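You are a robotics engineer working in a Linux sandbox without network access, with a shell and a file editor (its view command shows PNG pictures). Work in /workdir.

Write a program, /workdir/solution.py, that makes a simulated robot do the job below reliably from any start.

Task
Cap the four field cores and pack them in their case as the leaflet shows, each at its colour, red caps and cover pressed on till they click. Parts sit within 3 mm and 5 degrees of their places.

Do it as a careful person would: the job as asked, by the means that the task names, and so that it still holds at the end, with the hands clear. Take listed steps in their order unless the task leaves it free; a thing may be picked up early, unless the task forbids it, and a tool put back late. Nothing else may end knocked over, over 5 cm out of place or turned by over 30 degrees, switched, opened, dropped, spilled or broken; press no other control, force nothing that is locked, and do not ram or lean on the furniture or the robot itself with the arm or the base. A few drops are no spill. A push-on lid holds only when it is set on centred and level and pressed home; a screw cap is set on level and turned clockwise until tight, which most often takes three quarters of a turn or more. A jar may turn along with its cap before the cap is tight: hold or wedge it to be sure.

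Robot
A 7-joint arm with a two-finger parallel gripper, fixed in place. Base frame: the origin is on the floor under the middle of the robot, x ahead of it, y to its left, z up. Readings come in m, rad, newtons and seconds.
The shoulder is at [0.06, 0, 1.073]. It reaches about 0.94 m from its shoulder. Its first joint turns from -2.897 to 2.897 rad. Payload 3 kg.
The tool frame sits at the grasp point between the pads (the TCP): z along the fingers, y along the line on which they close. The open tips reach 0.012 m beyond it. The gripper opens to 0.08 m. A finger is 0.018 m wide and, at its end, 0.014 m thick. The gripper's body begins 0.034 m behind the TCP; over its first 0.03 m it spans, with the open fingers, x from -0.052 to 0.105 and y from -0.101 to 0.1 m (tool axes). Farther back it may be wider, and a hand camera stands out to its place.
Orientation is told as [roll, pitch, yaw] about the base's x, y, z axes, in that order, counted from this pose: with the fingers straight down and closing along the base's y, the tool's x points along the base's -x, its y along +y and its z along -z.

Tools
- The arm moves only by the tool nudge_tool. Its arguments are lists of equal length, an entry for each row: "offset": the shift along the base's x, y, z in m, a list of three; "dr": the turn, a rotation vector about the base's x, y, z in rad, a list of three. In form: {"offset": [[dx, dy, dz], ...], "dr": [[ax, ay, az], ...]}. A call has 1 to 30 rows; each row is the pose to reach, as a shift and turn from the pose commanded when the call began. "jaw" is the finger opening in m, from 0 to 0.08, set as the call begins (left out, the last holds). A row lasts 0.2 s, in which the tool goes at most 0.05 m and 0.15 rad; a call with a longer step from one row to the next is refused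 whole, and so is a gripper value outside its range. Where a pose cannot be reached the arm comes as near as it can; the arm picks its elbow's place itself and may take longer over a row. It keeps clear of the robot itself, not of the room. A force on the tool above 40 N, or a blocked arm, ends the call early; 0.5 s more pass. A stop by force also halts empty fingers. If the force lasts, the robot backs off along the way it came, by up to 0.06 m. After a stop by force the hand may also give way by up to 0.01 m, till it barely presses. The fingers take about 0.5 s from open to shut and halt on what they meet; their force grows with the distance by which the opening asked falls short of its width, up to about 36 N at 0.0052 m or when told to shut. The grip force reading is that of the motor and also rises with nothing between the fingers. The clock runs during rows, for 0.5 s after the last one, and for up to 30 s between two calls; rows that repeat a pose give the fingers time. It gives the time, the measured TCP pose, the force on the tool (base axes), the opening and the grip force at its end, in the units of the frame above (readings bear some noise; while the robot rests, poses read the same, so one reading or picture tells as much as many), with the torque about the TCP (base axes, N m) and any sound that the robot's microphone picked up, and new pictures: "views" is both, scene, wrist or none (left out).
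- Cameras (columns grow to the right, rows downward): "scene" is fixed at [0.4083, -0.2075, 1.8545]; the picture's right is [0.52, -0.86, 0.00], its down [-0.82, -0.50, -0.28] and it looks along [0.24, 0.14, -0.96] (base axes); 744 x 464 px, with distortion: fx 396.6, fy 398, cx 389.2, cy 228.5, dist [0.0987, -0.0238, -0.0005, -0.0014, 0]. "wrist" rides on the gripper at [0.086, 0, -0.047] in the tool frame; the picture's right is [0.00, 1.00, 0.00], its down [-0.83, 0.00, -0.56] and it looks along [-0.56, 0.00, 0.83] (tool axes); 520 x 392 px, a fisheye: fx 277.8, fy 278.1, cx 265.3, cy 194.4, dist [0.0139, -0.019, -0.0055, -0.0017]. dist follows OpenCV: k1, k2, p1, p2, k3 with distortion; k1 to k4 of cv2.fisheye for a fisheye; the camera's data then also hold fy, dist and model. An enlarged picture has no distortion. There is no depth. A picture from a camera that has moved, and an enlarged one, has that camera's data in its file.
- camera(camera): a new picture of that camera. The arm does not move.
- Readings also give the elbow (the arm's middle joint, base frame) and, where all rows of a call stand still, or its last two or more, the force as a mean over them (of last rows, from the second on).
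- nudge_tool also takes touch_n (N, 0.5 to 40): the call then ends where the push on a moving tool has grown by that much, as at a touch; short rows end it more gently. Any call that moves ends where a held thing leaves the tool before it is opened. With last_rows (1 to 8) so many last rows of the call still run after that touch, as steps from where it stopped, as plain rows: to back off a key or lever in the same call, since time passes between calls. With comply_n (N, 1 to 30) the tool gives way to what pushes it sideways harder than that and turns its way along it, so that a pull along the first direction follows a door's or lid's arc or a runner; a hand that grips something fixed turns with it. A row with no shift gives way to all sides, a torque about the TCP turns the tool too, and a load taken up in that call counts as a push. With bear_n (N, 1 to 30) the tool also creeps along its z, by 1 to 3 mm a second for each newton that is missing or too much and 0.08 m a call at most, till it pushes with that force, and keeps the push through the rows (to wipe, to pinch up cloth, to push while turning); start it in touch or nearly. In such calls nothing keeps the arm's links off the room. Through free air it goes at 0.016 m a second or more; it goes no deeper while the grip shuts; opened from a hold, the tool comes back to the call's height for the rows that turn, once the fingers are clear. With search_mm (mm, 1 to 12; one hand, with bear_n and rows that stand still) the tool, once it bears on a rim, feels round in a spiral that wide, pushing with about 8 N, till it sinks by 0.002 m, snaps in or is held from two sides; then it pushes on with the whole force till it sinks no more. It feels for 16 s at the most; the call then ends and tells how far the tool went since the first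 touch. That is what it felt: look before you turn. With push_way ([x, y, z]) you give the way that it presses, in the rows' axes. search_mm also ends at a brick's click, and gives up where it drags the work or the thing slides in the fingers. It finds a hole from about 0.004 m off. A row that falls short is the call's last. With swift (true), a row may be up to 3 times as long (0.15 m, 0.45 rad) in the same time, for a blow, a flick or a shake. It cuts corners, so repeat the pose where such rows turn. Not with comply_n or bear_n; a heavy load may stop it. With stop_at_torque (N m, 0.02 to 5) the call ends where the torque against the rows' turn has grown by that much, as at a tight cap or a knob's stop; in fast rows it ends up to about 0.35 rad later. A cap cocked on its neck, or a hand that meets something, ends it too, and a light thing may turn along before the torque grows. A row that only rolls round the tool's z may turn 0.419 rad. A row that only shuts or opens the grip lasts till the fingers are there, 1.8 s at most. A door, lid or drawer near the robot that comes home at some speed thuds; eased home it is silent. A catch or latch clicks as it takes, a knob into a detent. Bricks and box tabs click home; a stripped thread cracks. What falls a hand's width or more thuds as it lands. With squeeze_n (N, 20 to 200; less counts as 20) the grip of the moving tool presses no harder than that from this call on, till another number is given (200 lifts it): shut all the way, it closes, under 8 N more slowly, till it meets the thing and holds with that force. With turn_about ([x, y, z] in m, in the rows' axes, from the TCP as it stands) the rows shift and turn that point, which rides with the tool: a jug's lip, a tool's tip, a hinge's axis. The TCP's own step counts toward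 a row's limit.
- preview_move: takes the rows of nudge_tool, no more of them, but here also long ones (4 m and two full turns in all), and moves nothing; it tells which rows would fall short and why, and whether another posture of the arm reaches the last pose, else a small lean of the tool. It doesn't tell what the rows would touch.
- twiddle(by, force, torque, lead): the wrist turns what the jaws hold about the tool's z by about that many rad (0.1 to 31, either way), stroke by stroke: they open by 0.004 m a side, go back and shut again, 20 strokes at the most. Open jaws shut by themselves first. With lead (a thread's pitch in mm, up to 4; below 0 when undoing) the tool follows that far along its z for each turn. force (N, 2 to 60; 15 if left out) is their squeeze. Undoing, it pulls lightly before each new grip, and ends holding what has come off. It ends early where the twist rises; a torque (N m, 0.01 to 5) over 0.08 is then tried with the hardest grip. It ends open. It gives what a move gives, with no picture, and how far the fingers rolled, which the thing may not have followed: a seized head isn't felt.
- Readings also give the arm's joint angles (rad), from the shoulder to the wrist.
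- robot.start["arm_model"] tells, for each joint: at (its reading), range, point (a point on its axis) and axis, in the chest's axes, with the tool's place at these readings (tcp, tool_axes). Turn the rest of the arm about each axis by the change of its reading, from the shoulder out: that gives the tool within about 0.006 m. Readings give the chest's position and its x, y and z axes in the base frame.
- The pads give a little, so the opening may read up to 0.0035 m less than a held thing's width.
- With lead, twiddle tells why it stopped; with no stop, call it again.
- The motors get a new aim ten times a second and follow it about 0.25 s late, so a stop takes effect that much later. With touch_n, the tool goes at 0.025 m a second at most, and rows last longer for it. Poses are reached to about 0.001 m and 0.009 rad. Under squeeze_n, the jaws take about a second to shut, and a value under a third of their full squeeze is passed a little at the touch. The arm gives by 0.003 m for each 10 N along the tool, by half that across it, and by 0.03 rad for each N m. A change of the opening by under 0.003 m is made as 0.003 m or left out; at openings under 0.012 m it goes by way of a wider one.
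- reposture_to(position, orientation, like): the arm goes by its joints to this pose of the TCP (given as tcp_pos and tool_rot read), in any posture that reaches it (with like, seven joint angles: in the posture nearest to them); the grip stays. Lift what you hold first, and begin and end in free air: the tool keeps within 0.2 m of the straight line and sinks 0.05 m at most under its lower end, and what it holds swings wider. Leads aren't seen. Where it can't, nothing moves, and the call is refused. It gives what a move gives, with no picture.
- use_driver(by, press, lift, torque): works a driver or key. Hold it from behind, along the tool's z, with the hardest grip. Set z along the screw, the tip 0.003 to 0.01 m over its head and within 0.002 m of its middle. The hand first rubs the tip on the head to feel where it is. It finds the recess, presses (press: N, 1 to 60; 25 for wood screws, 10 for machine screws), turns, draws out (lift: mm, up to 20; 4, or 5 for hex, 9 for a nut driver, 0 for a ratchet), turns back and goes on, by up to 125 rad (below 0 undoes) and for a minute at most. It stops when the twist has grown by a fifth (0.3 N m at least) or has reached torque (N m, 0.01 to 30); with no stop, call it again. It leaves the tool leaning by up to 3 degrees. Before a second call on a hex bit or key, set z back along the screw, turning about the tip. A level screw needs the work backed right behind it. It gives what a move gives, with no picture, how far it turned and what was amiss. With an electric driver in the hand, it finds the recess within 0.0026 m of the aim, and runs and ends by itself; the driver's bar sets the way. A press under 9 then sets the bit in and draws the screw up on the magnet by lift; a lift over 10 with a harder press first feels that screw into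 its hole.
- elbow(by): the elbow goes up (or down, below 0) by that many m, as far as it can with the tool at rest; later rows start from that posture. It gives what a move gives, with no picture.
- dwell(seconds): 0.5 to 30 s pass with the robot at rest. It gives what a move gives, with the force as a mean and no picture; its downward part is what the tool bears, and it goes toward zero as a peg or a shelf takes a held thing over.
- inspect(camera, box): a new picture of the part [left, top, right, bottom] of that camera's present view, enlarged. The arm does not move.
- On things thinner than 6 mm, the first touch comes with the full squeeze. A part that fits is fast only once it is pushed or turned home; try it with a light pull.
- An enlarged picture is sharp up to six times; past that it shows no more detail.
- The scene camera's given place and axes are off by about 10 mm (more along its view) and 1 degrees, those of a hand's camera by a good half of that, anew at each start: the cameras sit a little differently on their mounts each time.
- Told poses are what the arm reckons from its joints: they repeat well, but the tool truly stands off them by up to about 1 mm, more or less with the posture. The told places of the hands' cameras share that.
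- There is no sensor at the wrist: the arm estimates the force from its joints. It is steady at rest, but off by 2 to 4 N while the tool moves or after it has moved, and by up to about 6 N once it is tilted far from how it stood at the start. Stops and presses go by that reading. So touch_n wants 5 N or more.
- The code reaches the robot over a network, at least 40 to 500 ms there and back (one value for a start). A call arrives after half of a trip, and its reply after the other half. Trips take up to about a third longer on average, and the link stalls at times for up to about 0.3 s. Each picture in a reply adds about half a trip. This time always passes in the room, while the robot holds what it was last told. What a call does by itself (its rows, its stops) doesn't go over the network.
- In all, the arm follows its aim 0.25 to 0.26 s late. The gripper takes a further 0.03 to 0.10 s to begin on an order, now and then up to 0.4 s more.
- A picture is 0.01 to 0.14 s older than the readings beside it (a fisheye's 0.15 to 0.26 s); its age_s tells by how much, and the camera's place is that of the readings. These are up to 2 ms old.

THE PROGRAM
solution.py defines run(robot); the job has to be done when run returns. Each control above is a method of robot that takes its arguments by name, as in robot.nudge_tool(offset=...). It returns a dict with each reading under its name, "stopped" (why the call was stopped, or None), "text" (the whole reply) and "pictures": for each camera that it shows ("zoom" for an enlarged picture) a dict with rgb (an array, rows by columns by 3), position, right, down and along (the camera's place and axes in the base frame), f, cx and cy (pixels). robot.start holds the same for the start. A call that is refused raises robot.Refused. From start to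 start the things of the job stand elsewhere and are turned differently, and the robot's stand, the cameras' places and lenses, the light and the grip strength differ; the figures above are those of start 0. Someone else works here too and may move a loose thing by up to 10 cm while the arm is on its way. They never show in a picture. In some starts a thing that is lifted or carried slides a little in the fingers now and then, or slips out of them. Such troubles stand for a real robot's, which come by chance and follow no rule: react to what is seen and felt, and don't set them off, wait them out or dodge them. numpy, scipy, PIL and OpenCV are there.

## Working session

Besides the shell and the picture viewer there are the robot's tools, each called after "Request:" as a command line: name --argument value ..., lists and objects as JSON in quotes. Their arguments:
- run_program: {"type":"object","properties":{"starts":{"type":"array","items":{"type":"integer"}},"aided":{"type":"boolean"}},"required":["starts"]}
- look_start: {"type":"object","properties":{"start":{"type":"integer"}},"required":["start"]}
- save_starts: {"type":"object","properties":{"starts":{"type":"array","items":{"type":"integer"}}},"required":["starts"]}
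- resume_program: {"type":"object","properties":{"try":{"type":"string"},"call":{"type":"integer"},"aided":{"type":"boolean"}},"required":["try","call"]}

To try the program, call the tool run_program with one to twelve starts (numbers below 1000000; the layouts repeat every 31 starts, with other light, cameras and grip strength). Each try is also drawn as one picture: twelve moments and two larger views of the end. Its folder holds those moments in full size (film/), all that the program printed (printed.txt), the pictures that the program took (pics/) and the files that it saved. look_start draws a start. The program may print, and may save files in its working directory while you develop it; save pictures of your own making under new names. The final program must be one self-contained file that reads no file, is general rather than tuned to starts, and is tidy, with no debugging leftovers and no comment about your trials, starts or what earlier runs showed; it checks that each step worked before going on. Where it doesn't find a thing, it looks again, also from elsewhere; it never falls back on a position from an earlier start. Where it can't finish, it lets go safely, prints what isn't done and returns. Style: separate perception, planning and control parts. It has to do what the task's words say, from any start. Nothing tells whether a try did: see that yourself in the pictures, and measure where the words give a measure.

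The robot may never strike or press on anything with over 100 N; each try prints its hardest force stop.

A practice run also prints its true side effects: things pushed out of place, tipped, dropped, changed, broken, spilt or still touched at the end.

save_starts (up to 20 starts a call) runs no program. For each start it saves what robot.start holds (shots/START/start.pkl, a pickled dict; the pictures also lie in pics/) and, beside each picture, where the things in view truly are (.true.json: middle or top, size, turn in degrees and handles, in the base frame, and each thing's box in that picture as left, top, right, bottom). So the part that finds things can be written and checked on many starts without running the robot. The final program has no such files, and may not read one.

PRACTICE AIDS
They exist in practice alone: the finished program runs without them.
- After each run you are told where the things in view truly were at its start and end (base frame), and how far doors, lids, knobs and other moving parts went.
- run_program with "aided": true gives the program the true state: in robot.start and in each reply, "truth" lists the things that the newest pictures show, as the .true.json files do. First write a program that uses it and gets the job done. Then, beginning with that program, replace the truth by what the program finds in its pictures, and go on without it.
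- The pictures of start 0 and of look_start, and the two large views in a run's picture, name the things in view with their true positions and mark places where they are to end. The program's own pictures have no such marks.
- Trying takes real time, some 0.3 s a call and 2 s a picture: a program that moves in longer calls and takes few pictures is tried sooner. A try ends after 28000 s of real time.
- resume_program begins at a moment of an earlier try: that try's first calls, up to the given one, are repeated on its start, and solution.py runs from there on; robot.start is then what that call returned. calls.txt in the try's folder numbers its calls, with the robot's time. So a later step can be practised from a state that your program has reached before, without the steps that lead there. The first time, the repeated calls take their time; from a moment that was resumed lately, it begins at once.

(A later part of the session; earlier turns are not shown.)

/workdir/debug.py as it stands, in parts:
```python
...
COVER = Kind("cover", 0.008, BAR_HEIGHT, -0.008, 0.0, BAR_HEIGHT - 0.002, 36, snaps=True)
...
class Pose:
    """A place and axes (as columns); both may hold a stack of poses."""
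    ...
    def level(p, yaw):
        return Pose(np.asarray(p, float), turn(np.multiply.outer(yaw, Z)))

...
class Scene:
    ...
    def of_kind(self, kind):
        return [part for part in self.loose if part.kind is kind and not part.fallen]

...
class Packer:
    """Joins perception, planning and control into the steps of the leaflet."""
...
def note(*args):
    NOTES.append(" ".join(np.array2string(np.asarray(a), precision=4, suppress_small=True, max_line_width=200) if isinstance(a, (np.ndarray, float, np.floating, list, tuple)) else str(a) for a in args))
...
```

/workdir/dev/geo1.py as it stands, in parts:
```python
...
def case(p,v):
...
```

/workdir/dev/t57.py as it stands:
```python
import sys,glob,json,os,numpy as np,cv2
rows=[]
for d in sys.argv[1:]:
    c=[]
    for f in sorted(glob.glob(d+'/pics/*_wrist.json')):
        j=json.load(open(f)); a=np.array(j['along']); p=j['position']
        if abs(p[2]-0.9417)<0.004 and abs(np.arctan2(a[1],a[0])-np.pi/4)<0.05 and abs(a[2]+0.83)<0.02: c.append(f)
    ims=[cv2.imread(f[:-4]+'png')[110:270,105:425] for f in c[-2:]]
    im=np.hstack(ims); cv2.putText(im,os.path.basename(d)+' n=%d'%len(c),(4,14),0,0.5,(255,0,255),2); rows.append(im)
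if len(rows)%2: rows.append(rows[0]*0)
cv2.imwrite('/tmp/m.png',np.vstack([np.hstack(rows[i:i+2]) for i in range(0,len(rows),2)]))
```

Request:
run_program --starts '[126,127,128,129,130,147,150,154,135,140,178,155]' --aided false

```text
start 126: the program ran to its end; ended at 651 s after 371 calls; force stops 0; side effects: none; picture: runs/039_start126/film.png
truly, at the start (base frame, m): foot cap middle [0.305, 0.44, 0.748], turned 2.0 degrees; field core middle [0.189, 0.431, 0.765], turned -144.0 degrees; foot cap middle [0.262, 0.673, 0.748], turned -168.0 degrees; field core middle [0.466, 0.124, 0.765], turned -175.0 degrees; foot cap middle [0.443, 0.538, 0.748], turned 131.0 degrees; field core middle [0.597, 0.032, 0.765], turned 172.0 degrees; foot cap middle [0.36, 0.609, 0.748], turned -27.0 degrees; field core middle [0.269, 0.331, 0.765], turned -20.0 degrees; top cap middle [0.691, 0.09, 0.746], turned 115.0 degrees; top cap middle [0.74, -0.03, 0.746], turned -64.0 degrees; top cap middle [0.756, 0.203, 0.746], turned 15.0 degrees; top cap middle [0.843, 0.148, 0.746], turned 153.0 degrees; case cover middle [0.608, 0.368, 0.786], turned -45.0 degrees
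truly, at the end (base frame, m): foot cap middle [0.593, 0.191, 0.764], turned -82.0 degrees; field core middle [0.432, 0.354, 0.784], turned -45.0 degrees; foot cap middle [0.432, 0.353, 0.764], turned -169.0 degrees; field core middle [0.487, 0.299, 0.784], turned -46.0 degrees; foot cap middle [0.54, 0.245, 0.764], turned -86.0 degrees; field core middle [0.54, 0.246, 0.784], turned -45.0 degrees; foot cap middle [0.486, 0.299, 0.764], turned -27.0 degrees; field core middle [0.593, 0.191, 0.784], turned -45.0 degrees; top cap middle [0.593, 0.191, 0.806], turned 168.0 degrees; top cap middle [0.54, 0.246, 0.806], turned -64.0 degrees; top cap middle [0.487, 0.299, 0.806], turned 14.0 degrees; top cap middle [0.432, 0.354, 0.806], turned 114.0 degrees; case cover middle [0.513, 0.272, 0.803], turned -45.0 degrees; core case middle [0.509, 0.268, 0.752], turned -45.0 degrees; leaflet middle [0.691, 0.515, 0.873], turned -46.0 degrees
Trying again: a core slipped out of the fingers.
The case is packed.

start 127: the program ran to its end; ended at 634 s after 357 calls; force stops 0; side effects: none; picture: runs/039_start127/film.png
truly, at the start (base frame, m): foot cap middle [0.302, 0.607, 0.748], turned 146.0 degrees; field core middle [0.141, 0.57, 0.765], turned -161.0 degrees; foot cap middle [0.095, 0.676, 0.748], turned -32.0 degrees; field core middle [0.465, 0.284, 0.765], turned 162.0 degrees; foot cap middle [0.435, 0.726, 0.748], turned 149.0 degrees; field core middle [0.609, 0.119, 0.765], turned -103.0 degrees; foot cap middle [0.275, 0.718, 0.748], turned -2.0 degrees; field core middle [0.284, 0.449, 0.765], turned -149.0 degrees; top cap middle [0.635, 0.289, 0.746], turned 47.0 degrees; top cap middle [0.729, 0.189, 0.746], turned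 -142.0 degrees; top cap middle [0.75, 0.318, 0.746], turned 24.0 degrees; top cap middle [0.853, 0.356, 0.746], turned 10.0 degrees; case cover middle [0.606, 0.516, 0.786], turned -42.0 degrees
truly, at the end (base frame, m): foot cap middle [0.559, 0.369, 0.764], turned 93.0 degrees; field core middle [0.398, 0.53, 0.784], turned -47.0 degrees; foot cap middle [0.505, 0.422, 0.764], turned -48.0 degrees; field core middle [0.451, 0.476, 0.784], turned -47.0 degrees; foot cap middle [0.397, 0.53, 0.764], turned -151.0 degrees; field core middle [0.505, 0.423, 0.784], turned -47.0 degrees; foot cap middle [0.45, 0.476, 0.764], turned -2.0 degrees; field core middle [0.559, 0.369, 0.784], turned -47.0 degrees; top cap middle [0.559, 0.369, 0.806], turned 77.0 degrees; top cap middle [0.505, 0.423, 0.806], turned -143.0 degrees; top cap middle [0.451, 0.476, 0.806], turned 24.0 degrees; top cap middle [0.398, 0.53, 0.806], turned -95.0 degrees; case cover middle [0.478, 0.449, 0.803], turned -45.0 degrees; core case middle [0.473, 0.445, 0.752], turned -45.0 degrees; leaflet middle [0.696, 0.732, 0.873], turned -52.0 degrees
The case is packed.

start 128: the program ran to its end; ended at 593 s after 344 calls; force stops 0; side effects: none; picture: runs/039_start128/film.png
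truly, at the start (base frame, m): foot cap middle [0.338, 0.417, 0.748], turned -54.0 degrees; field core middle [0.177, 0.594, 0.765], turned -36.0 degrees; foot cap middle [0.242, 0.649, 0.748], turned -32.0 degrees; field core middle [0.614, 0.182, 0.765], turned 70.0 degrees; foot cap middle [0.392, 0.625, 0.748], turned -18.0 degrees; field core middle [0.676, 0.088, 0.765], turned 99.0 degrees; foot cap middle [0.285, 0.751, 0.748], turned 133.0 degrees; field core middle [0.26, 0.496, 0.765], turned -6.0 degrees; top cap middle [0.711, 0.204, 0.746], turned 53.0 degrees; top cap middle [0.778, 0.059, 0.746], turned 20.0 degrees; top cap middle [0.72, 0.313, 0.746], turned -130.0 degrees; top cap middle [0.865, 0.212, 0.746], turned 80.0 degrees; case cover middle [0.621, 0.521, 0.786], turned -43.0 degrees; core case middle [0.508, 0.409, 0.752], turned -45.0 degrees
truly, at the end (base frame, m): foot cap middle [0.594, 0.334, 0.764], turned -106.0 degrees; field core middle [0.432, 0.494, 0.784], turned -46.0 degrees; foot cap middle [0.541, 0.387, 0.764], turned 20.0 degrees; field core middle [0.487, 0.442, 0.784], turned -45.0 degrees; foot cap middle [0.486, 0.441, 0.764], turned -10.0 degrees; field core middle [0.541, 0.387, 0.784], turned -46.0 degrees; foot cap middle [0.432, 0.494, 0.764], turned 125.0 degrees; field core middle [0.594, 0.335, 0.784], turned -45.0 degrees; top cap middle [0.594, 0.335, 0.806], turned 145.0 degrees; top cap middle [0.541, 0.387, 0.806], turned 20.0 degrees; top cap middle [0.487, 0.442, 0.806], turned -138.0 degrees; top cap middle [0.432, 0.494, 0.806], turned 27.0 degrees; case cover middle [0.513, 0.414, 0.803], turned -45.0 degrees; core case middle [0.509, 0.41, 0.752], turned -45.0 degrees; leaflet middle [0.823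, 0.573, 0.873], turned -45.0 degrees
The case is packed.

start 129: the program ran to its end; ended at 696 s after 403 calls; force stops 0; side effects: none; picture: runs/039_start129/film.png
truly, at the start (base frame, m): foot cap middle [0.203, 0.577, 0.748], turned -65.0 degrees; field core middle [0.033, 0.65, 0.765], turned -26.0 degrees; foot cap middle [0.173, 0.676, 0.748], turned -41.0 degrees; field core middle [0.423, 0.246, 0.765], turned -103.0 degrees; foot cap middle [0.325, 0.781, 0.748], turned 36.0 degrees; field core middle [0.515, 0.156, 0.765], turned -140.0 degrees; foot cap middle [0.078, 0.762, 0.748], turned 149.0 degrees; field core middle [0.172, 0.487, 0.765], turned 46.0 degrees; top cap middle [0.541, 0.269, 0.746], turned 66.0 degrees; top cap middle [0.63, 0.17, 0.746], turned 32.0 degrees; top cap middle [0.63, 0.433, 0.746], turned 36.0 degrees; top cap middle [0.738, 0.332, 0.746], turned 65.0 degrees; case cover middle [0.455, 0.605, 0.786], turned -40.0 degrees; core case middle [0.402, 0.445, 0.752], turned -45.0 degrees
truly, at the end (base frame, m): field core middle [0.327, 0.531, 0.784], turned -46.0 degrees; foot cap middle [0.433, 0.423, 0.764], turned -48.0 degrees; field core middle [0.381, 0.476, 0.784], turned -45.0 degrees; foot cap middle [0.326, 0.531, 0.764], turned 48.0 degrees; field core middle [0.434, 0.423, 0.784], turned -44.0 degrees; foot cap middle [0.38, 0.476, 0.764], turned 165.0 degrees; top cap middle [0.488, 0.369, 0.806], turned 97.0 degrees; top cap middle [0.434, 0.423, 0.806], turned -3.0 degrees; top cap middle [0.38, 0.476, 0.806], turned 36.0 degrees; top cap middle [0.327, 0.531, 0.806], turned 57.0 degrees; case cover middle [0.407, 0.449, 0.803], turned -45.0 degrees; core case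 middle [0.402, 0.445, 0.752], turned -45.0 degrees; leaflet middle [0.707, 0.655, 0.873], turned -42.0 degrees
Trying again: a foot cap has moved.
Trying again: a red cap slipped out of the fingers.
Trying again: a cover slipped out of the fingers.
The case is packed.

start 130: the program ran to its end; ended at 803 s after 402 calls; force stops 0; side effects: none; picture: runs/039_start130/film.png
truly, at the start (base frame, m): foot cap middle [0.279, 0.664, 0.748], turned -30.0 degrees; field core middle [0.112, 0.651, 0.765], turned 43.0 degrees; foot cap middle [0.198, 0.705, 0.748], turned 44.0 degrees; field core middle [0.537, 0.214, 0.765], turned -18.0 degrees; foot cap middle [0.433, 0.712, 0.748], turned -4.0 degrees; field core middle [0.639, 0.143, 0.765], turned 139.0 degrees; foot cap middle [0.26, 0.8, 0.748], turned 40.0 degrees; field core middle [0.198, 0.561, 0.765], turned 44.0 degrees; top cap middle [0.622, 0.264, 0.746], turned 52.0 degrees; top cap middle [0.735, 0.081, 0.746], turned 142.0 degrees; top cap middle [0.732, 0.28, 0.746], turned -177.0 degrees; top cap middle [0.878, 0.318, 0.746], turned -139.0 degrees; case cover middle [0.597, 0.525, 0.786], turned -50.0 degrees; core case middle [0.473, 0.445, 0.752], turned -45.0 degrees
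truly, at the end (base frame, m): foot cap middle [0.559, 0.369, 0.764], turned 31.0 degrees; field core middle [0.397, 0.531, 0.784], turned -44.0 degrees; foot cap middle [0.505, 0.423, 0.764], turned -32.0 degrees; field core middle [0.451, 0.477, 0.784], turned -45.0 degrees; foot cap middle [0.451, 0.477, 0.764], turned 139.0 degrees; field core middle [0.506, 0.423, 0.784], turned -46.0 degrees; foot cap middle [0.397, 0.531, 0.764], turned 93.0 degrees; top cap middle [0.559, 0.37, 0.806], turned 98.0 degrees; top cap middle [0.506, 0.423, 0.806], turned 143.0 degrees; top cap middle [0.451, 0.477, 0.806], turned -176.0 degrees; top cap middle [0.397, 0.531, 0.806], turned 154.0 degrees; case cover middle [0.478, 0.449, 0.803], turned -45.0 degrees; core case middle [0.473, 0.445, 0.752], turned -45.0 degrees; leaflet middle [0.736, 0.705, 0.873], turned -37.0 degrees
Trying again: a foot cap slipped out of the fingers.
Trying again: a core slipped out of the fingers.
The case is packed.

start 147: the program ran to its end; ended at 578 s after 360 calls; force stops 0; side effects: none; picture: runs/039_start147/film.png
truly, at the start (base frame, m): foot cap middle [0.378, 0.591, 0.748], turned -49.0 degrees; field core middle [0.274, 0.637, 0.765], turned -51.0 degrees; foot cap middle [0.204, 0.732, 0.748], turned -176.0 degrees; field core middle [0.578, 0.255, 0.765], turned -51.0 degrees; foot cap middle [0.434, 0.664, 0.748], turned -55.0 degrees; field core middle [0.65, 0.175, 0.765], turned -78.0 degrees; foot cap middle [0.345, 0.716, 0.748], turned -130.0 degrees; field core middle [0.3, 0.552, 0.765], turned -63.0 degrees; top cap middle [0.687, 0.268, 0.746], turned 67.0 degrees; top cap middle [0.771, 0.204, 0.746], turned 12.0 degrees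; top cap middle [0.8, 0.324, 0.746], turned 36.0 degrees; top cap middle [0.92, 0.184, 0.746], turned -159.0 degrees; case cover middle [0.636, 0.547, 0.786], turned -48.0 degrees; core case middle [0.544, 0.445, 0.752], turned -45.0 degrees
truly, at the end (base frame, m): foot cap middle [0.63, 0.369, 0.764], turned -79.0 degrees; field core middle [0.469, 0.53, 0.784], turned -45.0 degrees; foot cap middle [0.576, 0.423, 0.764], turned 178.0 degrees; field core middle [0.522, 0.478, 0.784], turned -44.0 degrees; foot cap middle [0.522, 0.477, 0.764], turned -39.0 degrees; field core middle [0.576, 0.423, 0.784], turned -44.0 degrees; foot cap middle [0.469, 0.53, 0.764], turned -130.0 degrees; field core middle [0.63, 0.369, 0.784], turned -45.0 degrees; top cap middle [0.63, 0.369, 0.806], turned 104.0 degrees; top cap middle [0.576, 0.423, 0.806], turned 6.0 degrees; top cap middle [0.522, 0.478, 0.806], turned -14.0 degrees; top cap middle [0.469, 0.53, 0.806], turned 149.0 degrees; case cover middle [0.548, 0.449, 0.803], turned -45.0 degrees; core case middle [0.544, 0.445, 0.752], turned -45.0 degrees; leaflet middle [0.819, 0.692, 0.873], turned -47.0 degrees
The case is packed.

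start 150: the program ran to its end; ended at 644 s after 396 calls; force stops 0; side effects: none; picture: runs/039_start150/film.png
truly, at the start (base frame, m): foot cap middle [0.379, 0.547, 0.748], turned -82.0 degrees; field core middle [0.25, 0.573, 0.765], turned -103.0 degrees; foot cap middle [0.326, 0.653, 0.748], turned 103.0 degrees; field core middle [0.695, 0.127, 0.765], turned -30.0 degrees; foot cap middle [0.471, 0.642, 0.748], turned 73.0 degrees; field core middle [0.794, 0.048, 0.765], turned 147.0 degrees; foot cap middle [0.519, 0.741, 0.748], turned 30.0 degrees; field core middle [0.325, 0.449, 0.765], turned 31.0 degrees; top cap middle [0.613, 0.208, 0.746], turned 26.0 degrees; top cap middle [0.736, 0.232, 0.746], turned -132.0 degrees; top cap middle [0.842, 0.341, 0.746], turned 53.0 degrees; top cap middle [0.874, 0.129, 0.746], turned 153.0 degrees; case cover middle [0.683, 0.507, 0.786], turned -47.0 degrees; core case middle [0.579, 0.409, 0.752], turned -45.0 degrees
truly, at the end (base frame, m): foot cap middle [0.665, 0.334, 0.764], turned -142.0 degrees; field core middle [0.504, 0.495, 0.784], turned -45.0 degrees; foot cap middle [0.61, 0.387, 0.764], turned 141.0 degrees; field core middle [0.557, 0.441, 0.784], turned -44.0 degrees; foot cap middle [0.557, 0.441, 0.764], turned 102.0 degrees; field core middle [0.61, 0.387, 0.784], turned -45.0 degrees; foot cap middle [0.503, 0.495, 0.764], turned -56.0 degrees; top cap middle [0.665, 0.334, 0.806], turned 116.0 degrees; top cap middle [0.61, 0.387, 0.806], turned -131.0 degrees; top cap middle [0.504, 0.495, 0.806], turned -10.0 degrees; top cap middle [0.557, 0.441, 0.806], turned 115.0 degrees; case cover middle [0.584, 0.414, 0.803], turned -45.0 degrees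; core case middle [0.579, 0.41, 0.752], turned -45.0 degrees; leaflet middle [0.894, 0.588, 0.873], turned -37.0 degrees
The case is packed.

start 154: the program ran to its end; ended at 687 s after 419 calls; force stops 0; side effects: none; picture: runs/039_start154/film.png
truly, at the start (base frame, m): foot cap middle [0.353, 0.578, 0.748], turned -27.0 degrees; field core middle [0.188, 0.667, 0.765], turned -114.0 degrees; foot cap middle [0.305, 0.706, 0.748], turned -75.0 degrees; field core middle [0.662, 0.184, 0.765], turned -88.0 degrees; foot cap middle [0.444, 0.683, 0.748], turned -74.0 degrees; field core middle [0.805, 0.118, 0.765], turned 91.0 degrees; foot cap middle [0.411, 0.811, 0.748], turned -138.0 degrees; field core middle [0.331, 0.456, 0.765], turned 114.0 degrees; top cap middle [0.704, 0.29, 0.746], turned -40.0 degrees; top cap middle [0.769, 0.229, 0.746], turned 39.0 degrees; top cap middle [0.824, 0.373, 0.746], turned -139.0 degrees; top cap middle [0.885, 0.264, 0.746], turned 54.0 degrees; case cover middle [0.654, 0.534, 0.786], turned -51.0 degrees
truly, at the end (base frame, m): foot cap middle [0.629, 0.369, 0.764], turned -34.0 degrees; field core middle [0.468, 0.531, 0.784], turned -46.0 degrees; foot cap middle [0.575, 0.422, 0.764], turned -83.0 degrees; field core middle [0.521, 0.476, 0.784], turned -45.0 degrees; foot cap middle [0.521, 0.476, 0.764], turned -51.0 degrees; field core middle [0.575, 0.422, 0.784], turned -46.0 degrees; foot cap middle [0.468, 0.53, 0.764], turned 100.0 degrees; field core middle [0.629, 0.369, 0.784], turned -44.0 degrees; top cap middle [0.629, 0.369, 0.806], turned -16.0 degrees; top cap middle [0.575, 0.422, 0.806], turned 38.0 degrees; top cap middle [0.521, 0.476, 0.806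], turned -129.0 degrees; top cap middle [0.468, 0.531, 0.806], turned -7.0 degrees; case cover middle [0.548, 0.449, 0.803], turned -45.0 degrees; core case middle [0.544, 0.445, 0.752], turned -45.0 degrees; leaflet middle [0.741, 0.745, 0.873], turned -40.0 degrees
Trying again: a core is not where it was.
Trying again: a red cap slipped out of the fingers.
The case is packed.

start 135: the program ran to its end; ended at 799 s after 403 calls; force stops 0; side effects: none; picture: runs/039_start135/film.png
truly, at the start (base frame, m): foot cap middle [0.407, 0.499, 0.748], turned -43.0 degrees; field core middle [0.222, 0.455, 0.765], turned 84.0 degrees; foot cap middle [0.292, 0.611, 0.748], turned -70.0 degrees; field core middle [0.605, 0.113, 0.765], turned -39.0 degrees; foot cap middle [0.526, 0.609, 0.748], turned 110.0 degrees; field core middle [0.687, 0.022, 0.765], turned -51.0 degrees; foot cap middle [0.45, 0.68, 0.748], turned -35.0 degrees; field core middle [0.411, 0.318, 0.765], turned -26.0 degrees; top cap middle [0.719, 0.149, 0.746], turned 171.0 degrees; top cap middle [0.837, 0.042, 0.746], turned -163.0 degrees; top cap middle [0.83, 0.211, 0.746], turned 55.0 degrees; top cap middle [0.925, 0.144, 0.746], turned -46.0 degrees; case cover middle [0.668, 0.441, 0.786], turned -45.0 degrees; core case middle [0.579, 0.339, 0.752], turned -45.0 degrees
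truly, at the end (base frame, m): foot cap middle [0.665, 0.263, 0.764], turned -73.0 degrees; field core middle [0.502, 0.424, 0.784], turned -45.0 degrees; foot cap middle [0.612, 0.316, 0.764], turned -68.0 degrees; field core middle [0.556, 0.371, 0.784], turned -45.0 degrees; foot cap middle [0.556, 0.371, 0.764], turned -70.0 degrees; field core middle [0.612, 0.317, 0.784], turned -42.0 degrees; foot cap middle [0.503, 0.424, 0.764], turned -35.0 degrees; field core middle [0.665, 0.264, 0.784], turned -46.0 degrees; top cap middle [0.665, 0.264, 0.806], turned -145.0 degrees; top cap middle [0.612, 0.317, 0.806], turned -161.0 degrees; top cap middle [0.556, 0.371, 0.806], turned 11.0 degrees; top cap middle [0.502, 0.424, 0.806], turned -99.0 degrees; case cover middle [0.583, 0.343, 0.803], turned -45.0 degrees; core case middle [0.579, 0.339, 0.752], turned -45.0 degrees; leaflet middle [0.798, 0.596, 0.873], turned -53.0 degrees
Trying again: a cover has moved.
Trying again: a cover slipped out of the fingers.
The case is packed.

start 140: the program ran to its end; ended at 645 s after 378 calls; force stops 0; side effects: none; picture: runs/039_start140/film.png
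truly, at the start (base frame, m): foot cap middle [0.348, 0.615, 0.748], turned -48.0 degrees; field core middle [0.144, 0.562, 0.765], turned -46.0 degrees; foot cap middle [0.22, 0.623, 0.748], turned 120.0 degrees; field core middle [0.484, 0.228, 0.765], turned 172.0 degrees; foot cap middle [0.417, 0.674, 0.748], turned 127.0 degrees; field core middle [0.674, 0.032, 0.765], turned 118.0 degrees; foot cap middle [0.369, 0.78, 0.748], turned 59.0 degrees; field core middle [0.364, 0.389, 0.765], turned -102.0 degrees; top cap middle [0.655, 0.244, 0.746], turned -69.0 degrees; top cap middle [0.782, 0.12, 0.746], turned 103.0 degrees; top cap middle [0.804, 0.36, 0.746], turned 84.0 degrees; top cap middle [0.722, 0.187, 0.746], turned -53.0 degrees; case cover middle [0.622, 0.518, 0.786], turned -47.0 degrees; core case middle [0.508, 0.409, 0.752], turned -45.0 degrees
truly, at the end (base frame, m): foot cap middle [0.54, 0.387, 0.764], turned -11.0 degrees; field core middle [0.432, 0.494, 0.784], turned -45.0 degrees; foot cap middle [0.593, 0.333, 0.764], turned 38.0 degrees; field core middle [0.487, 0.441, 0.784], turned -45.0 degrees; foot cap middle [0.487, 0.441, 0.764], turned 149.0 degrees; field core middle [0.54, 0.387, 0.784], turned -46.0 degrees; foot cap middle [0.432, 0.494, 0.764], turned 127.0 degrees; field core middle [0.594, 0.333, 0.784], turned -45.0 degrees; top cap middle [0.594, 0.333, 0.806], turned -47.0 degrees; top cap middle [0.487, 0.441, 0.806], turned 110.0 degrees; top cap middle [0.432, 0.494, 0.806], turned 47.0 degrees; top cap middle [0.54, 0.387, 0.806], turned -53.0 degrees; case cover middle [0.513, 0.414, 0.803], turned -45.0 degrees; core case middle [0.509, 0.41, 0.752], turned -45.0 degrees; leaflet middle [0.75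, 0.647, 0.873], turned -44.0 degrees
Trying again: a core is not where it was.
The case is packed.

start 178: the program ran to its end; ended at 576 s after 347 calls; force stops 0; side effects: none; picture: runs/039_start178/film.png
truly, at the start (base frame, m): foot cap middle [0.378, 0.591, 0.748], turned -49.0 degrees; field core middle [0.274, 0.637, 0.765], turned -51.0 degrees; foot cap middle [0.204, 0.732, 0.748], turned -176.0 degrees; field core middle [0.578, 0.255, 0.765], turned -51.0 degrees; foot cap middle [0.435, 0.664, 0.748], turned -55.0 degrees; field core middle [0.65, 0.175, 0.765], turned -78.0 degrees; foot cap middle [0.345, 0.716, 0.748], turned -130.0 degrees; field core middle [0.3, 0.552, 0.765], turned -63.0 degrees; top cap middle [0.687, 0.268, 0.746], turned 67.0 degrees; top cap middle [0.771, 0.204, 0.746], turned 12.0 degrees; top cap middle [0.8, 0.324, 0.746], turned 36.0 degrees; top cap middle [0.92, 0.184, 0.746], turned -159.0 degrees; case cover middle [0.636, 0.547, 0.786], turned -48.0 degrees; core case middle [0.544, 0.445, 0.752], turned -45.0 degrees
truly, at the end (base frame, m): foot cap middle [0.629, 0.369, 0.764], turned -79.0 degrees; field core middle [0.469, 0.531, 0.784], turned -45.0 degrees; foot cap middle [0.575, 0.423, 0.764], turned 162.0 degrees; field core middle [0.522, 0.477, 0.784], turned -45.0 degrees; foot cap middle [0.522, 0.477, 0.764], turned -40.0 degrees; field core middle [0.576, 0.424, 0.784], turned -45.0 degrees; foot cap middle [0.468, 0.531, 0.764], turned -92.0 degrees; top cap middle [0.63, 0.37, 0.806], turned 104.0 degrees; top cap middle [0.576, 0.424, 0.806], turned 6.0 degrees; top cap middle [0.522, 0.477, 0.806], turned 7.0 degrees; top cap middle [0.469, 0.531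, 0.806], turned 141.0 degrees; case cover middle [0.548, 0.449, 0.803], turned -45.0 degrees; core case middle [0.544, 0.445, 0.752], turned -45.0 degrees; leaflet middle [0.82, 0.691, 0.873], turned -47.0 degrees
The case is packed.

start 155: the program ran to its end; ended at 669 s after 358 calls; force stops 0; side effects: none; picture: runs/039_start155/film.png
truly, at the start (base frame, m): foot cap middle [0.636, 0.27, 0.748], turned 54.0 degrees; field core middle [0.493, 0.338, 0.765], turned 28.0 degrees; foot cap middle [0.591, 0.377, 0.748], turned 29.0 degrees; field core middle [0.535, -0.21, 0.765], turned -133.0 degrees; foot cap middle [0.791, 0.239, 0.748], turned -110.0 degrees; field core middle [0.498, -0.364, 0.765], turned -119.0 degrees; foot cap middle [0.876, 0.332, 0.748], turned -29.0 degrees; field core middle [0.536, 0.227, 0.765], turned 66.0 degrees; top cap middle [0.633, -0.245, 0.746], turned 30.0 degrees; top cap middle [0.647, -0.424, 0.746], turned -52.0 degrees; top cap middle [0.813, -0.242, 0.746], turned -81.0 degrees; top cap middle [0.79, -0.386, 0.746], turned 70.0 degrees; case cover middle [0.779, 0.001, 0.786], turned -91.0 degrees; core case middle [0.649, -0.02, 0.752], turned -90.0 degrees
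truly, at the end (base frame, m): foot cap middle [0.656, -0.134, 0.764], turned -29.0 degrees; field core middle [0.655, 0.095, 0.784], turned -90.0 degrees; foot cap middle [0.656, -0.058, 0.764], turned 51.0 degrees; field core middle [0.656, 0.019, 0.784], turned -90.0 degrees; foot cap middle [0.656, 0.019, 0.764], turned 48.0 degrees; field core middle [0.656, -0.058, 0.784], turned -91.0 degrees; foot cap middle [0.655, 0.095, 0.764], turned -134.0 degrees; field core middle [0.656, -0.134, 0.784], turned -91.0 degrees; top cap middle [0.656, -0.134, 0.806], turned 59.0 degrees; top cap middle [0.656, -0.058, 0.806], turned -53.0 degrees; top cap middle [0.656, 0.019, 0.806], turned -80.0 degrees; top cap middle [0.655, 0.095, 0.806], turned 10.0 degrees; case cover middle [0.655, -0.02, 0.803], turned -90.0 degrees; core case middle [0.649, -0.02, 0.752], turned -90.0 degrees; leaflet middle [1.008, 0.004, 0.873], turned -89.0 degrees
Trying again: a cover is not where it was.
The case is packed.
```

```bash
cd /workdir/dev && sed -i "s/and abs(np.arctan2(a\[1\],a\[0\])-np.pi\/4)<0.05/and abs(np.arctan2(a[1],a[0])-(0 if d.endswith('155') else np.pi\/4))<0.05/" t57.py && python t57.py ../runs/039_start* && python - <<'EOF'
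import glob,cv2,numpy as np,os
ims=[]
for d in sorted(glob.glob('/workdir/runs/039_start*')):
    f=sorted(glob.glob(d+'/pics/*.png'))[-1]
    im=cv2.resize(cv2.imread(f),(280,280)); cv2.putText(im,os.path.basename(d)[9:],(4,18),0,0.6,(255,0,255),2); ims.append(im)
cv2.imwrite('/tmp/e.png',np.vstack([np.hstack(ims[i:i+4]) for i in range(0,12,4)]))
EOF
cmp /workdir/solution.py /workdir/runs/039_start126/solution.py && echo same
```

```text
same
```

View /tmp/m.png

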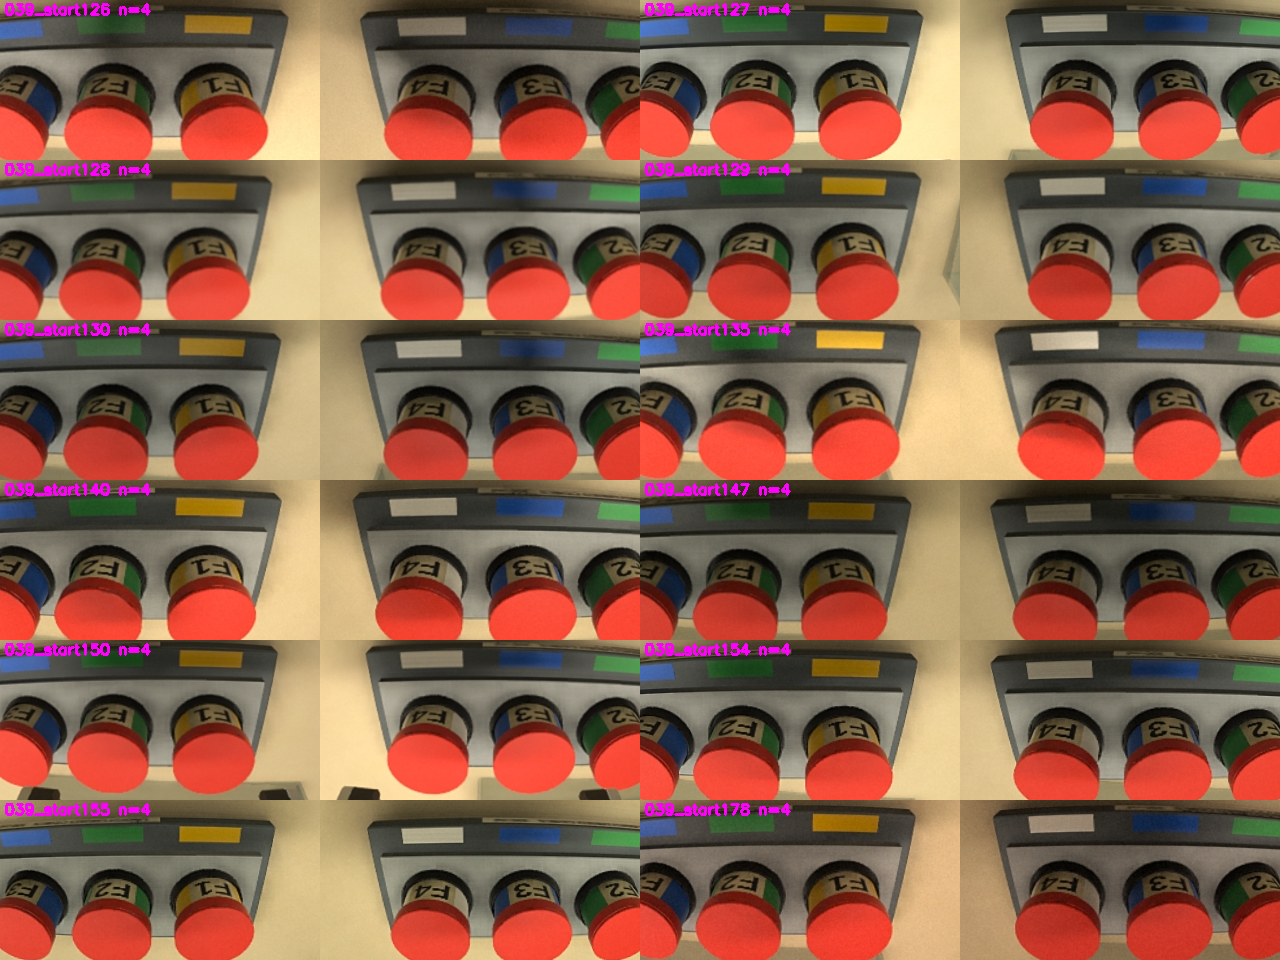

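View /tmp/e.png

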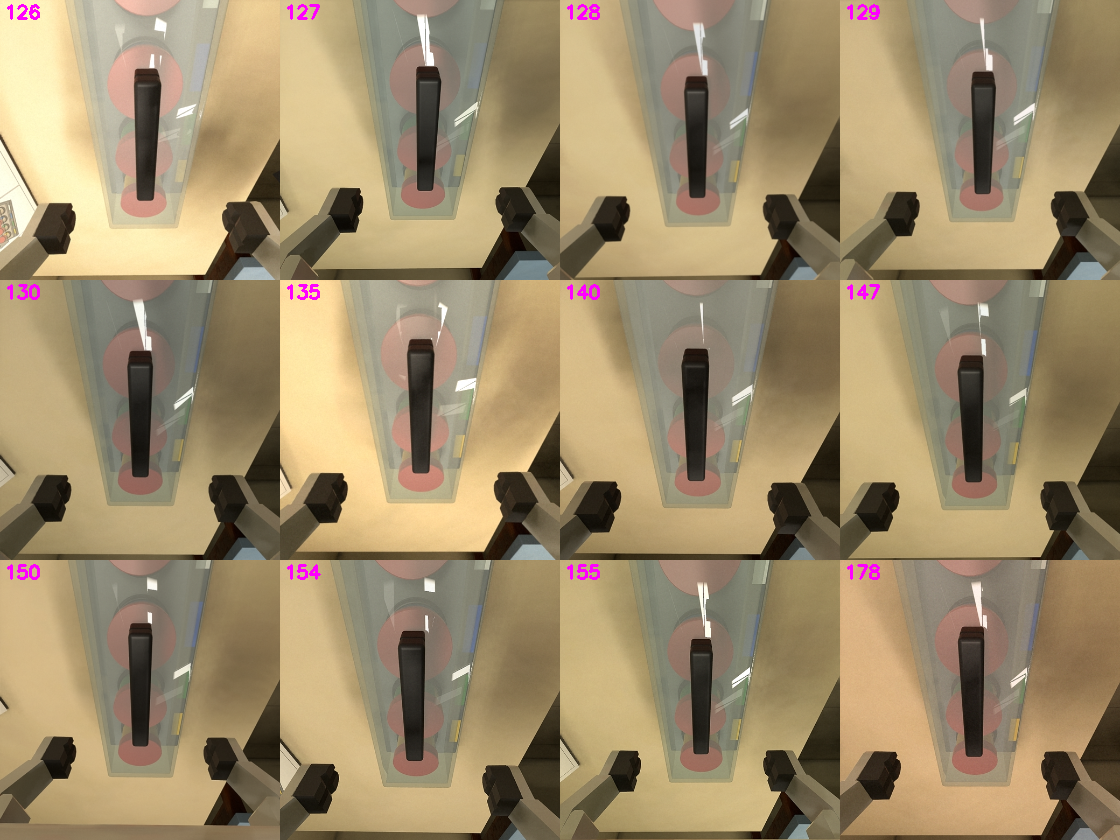

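```bash
cd /workdir && cat debug.py > solution.py && cat >> solution.py <<'EOF'

_measure_case = Packer.measure_case
def _planted(self):
    _measure_case(self)
    cover = self.scene.of_kind(COVER)[0].pose
    self.scene.leaflet = Pose.level([*cover.p[:2], self.scene.table], self.scene.case.yaw) @ Pose(np.array([0.03, 0.015, 0]))
    note("PLANTED", self.scene.leaflet.p)
Packer.measure_case = _planted
EOF
```

```text
(no output)
```

Request:
run_program --starts '[116,112]' --aided true

```text
start 116: the program ran to its end; ended at 704 s after 360 calls; force stops 0; side effects: none; picture: runs/040_start116/film.png
truly, at the start (base frame, m): foot cap middle [0.378, 0.591, 0.748], turned -49.0 degrees; field core middle [0.274, 0.637, 0.765], turned -51.0 degrees; foot cap middle [0.204, 0.732, 0.748], turned -176.0 degrees; field core middle [0.578, 0.255, 0.765], turned -51.0 degrees; foot cap middle [0.434, 0.664, 0.748], turned -55.0 degrees; field core middle [0.65, 0.175, 0.765], turned -78.0 degrees; foot cap middle [0.345, 0.716, 0.748], turned -130.0 degrees; field core middle [0.3, 0.552, 0.765], turned -63.0 degrees; top cap middle [0.687, 0.268, 0.746], turned 67.0 degrees; top cap middle [0.771, 0.204, 0.746], turned 12.0 degrees; top cap middle [0.8, 0.324, 0.746], turned 36.0 degrees; top cap middle [0.92, 0.184, 0.746], turned -159.0 degrees; case cover middle [0.636, 0.547, 0.786], turned -48.0 degrees
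truly, at the end (base frame, m): field core middle [0.469, 0.53, 0.784], turned -45.0 degrees; foot cap middle [0.576, 0.423, 0.764], turned 162.0 degrees; field core middle [0.522, 0.478, 0.784], turned -45.0 degrees; foot cap middle [0.522, 0.477, 0.764], turned -40.0 degrees; field core middle [0.577, 0.423, 0.784], turned -45.0 degrees; foot cap middle [0.468, 0.53, 0.764], turned -87.0 degrees; top cap middle [0.629, 0.37, 0.806], turned 104.0 degrees; top cap middle [0.577, 0.423, 0.806], turned 6.0 degrees; top cap middle [0.522, 0.478, 0.806], turned -8.0 degrees; top cap middle [0.469, 0.53, 0.806], turned 149.0 degrees; case cover middle [0.548, 0.449, 0.803], turned -45.0 degrees; core case middle [0.544, 0.445, 0.752], turned -45.0 degrees; leaflet middle [0.819, 0.692, 0.873], turned -47.0 degrees
Trying again: there is no room to take a cover.
The case is packed.

start 112: the program ran to its end; ended at 577 s after 329 calls; force stops 0; side effects: none; picture: runs/040_start112/film.png
truly, at the start (base frame, m): foot cap middle [0.51, 0.271, 0.748], turned -50.0 degrees; field core middle [0.405, 0.284, 0.765], turned -124.0 degrees; foot cap middle [0.516, 0.393, 0.748], turned 75.0 degrees; field core middle [0.435, -0.146, 0.765], turned -55.0 degrees; foot cap middle [0.61, 0.292, 0.748], turned -160.0 degrees; field core middle [0.446, -0.241, 0.765], turned -149.0 degrees; foot cap middle [0.719, 0.414, 0.748], turned 153.0 degrees; field core middle [0.436, 0.17, 0.765], turned -107.0 degrees; top cap middle [0.547, -0.189, 0.746], turned -4.0 degrees; top cap middle [0.481, -0.337, 0.746], turned 8.0 degrees; top cap middle [0.682, -0.225, 0.746], turned -5.0 degrees; top cap middle [0.666, -0.377, 0.746], turned 142.0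 degrees; case cover middle [0.689, 0.049, 0.786], turned -90.0 degrees; core case middle [0.549, 0.03, 0.752], turned -90.0 degrees
truly, at the end (base frame, m): foot cap middle [0.556, -0.085, 0.764], turned -163.0 degrees; field core middle [0.555, 0.145, 0.784], turned -90.0 degrees; foot cap middle [0.556, -0.007, 0.764], turned 75.0 degrees; field core middle [0.556, 0.068, 0.784], turned -90.0 degrees; foot cap middle [0.556, 0.068, 0.764], turned -152.0 degrees; field core middle [0.556, -0.007, 0.784], turned -90.0 degrees; foot cap middle [0.555, 0.145, 0.764], turned 161.0 degrees; field core middle [0.556, -0.085, 0.784], turned -90.0 degrees; top cap middle [0.556, -0.085, 0.806], turned 19.0 degrees; top cap middle [0.556, -0.007, 0.806], turned 9.0 degrees; top cap middle [0.556, 0.068, 0.806], turned -5.0 degrees; top cap middle [0.555, 0.145, 0.806], turned 143.0 degrees; case cover middle [0.555, 0.03, 0.803], turned -90.0 degrees; core case middle [0.549, 0.03, 0.752], turned -90.0 degrees; leaflet middle [0.869, 0.038, 0.873], turned -84.0 degrees
Trying again: there is no room to take a cover.
The case is packed.
```

```bash
cd /workdir && cp final.py solution.py && cmp solution.py runs/039_start126/solution.py && echo same
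```

```text
same
```

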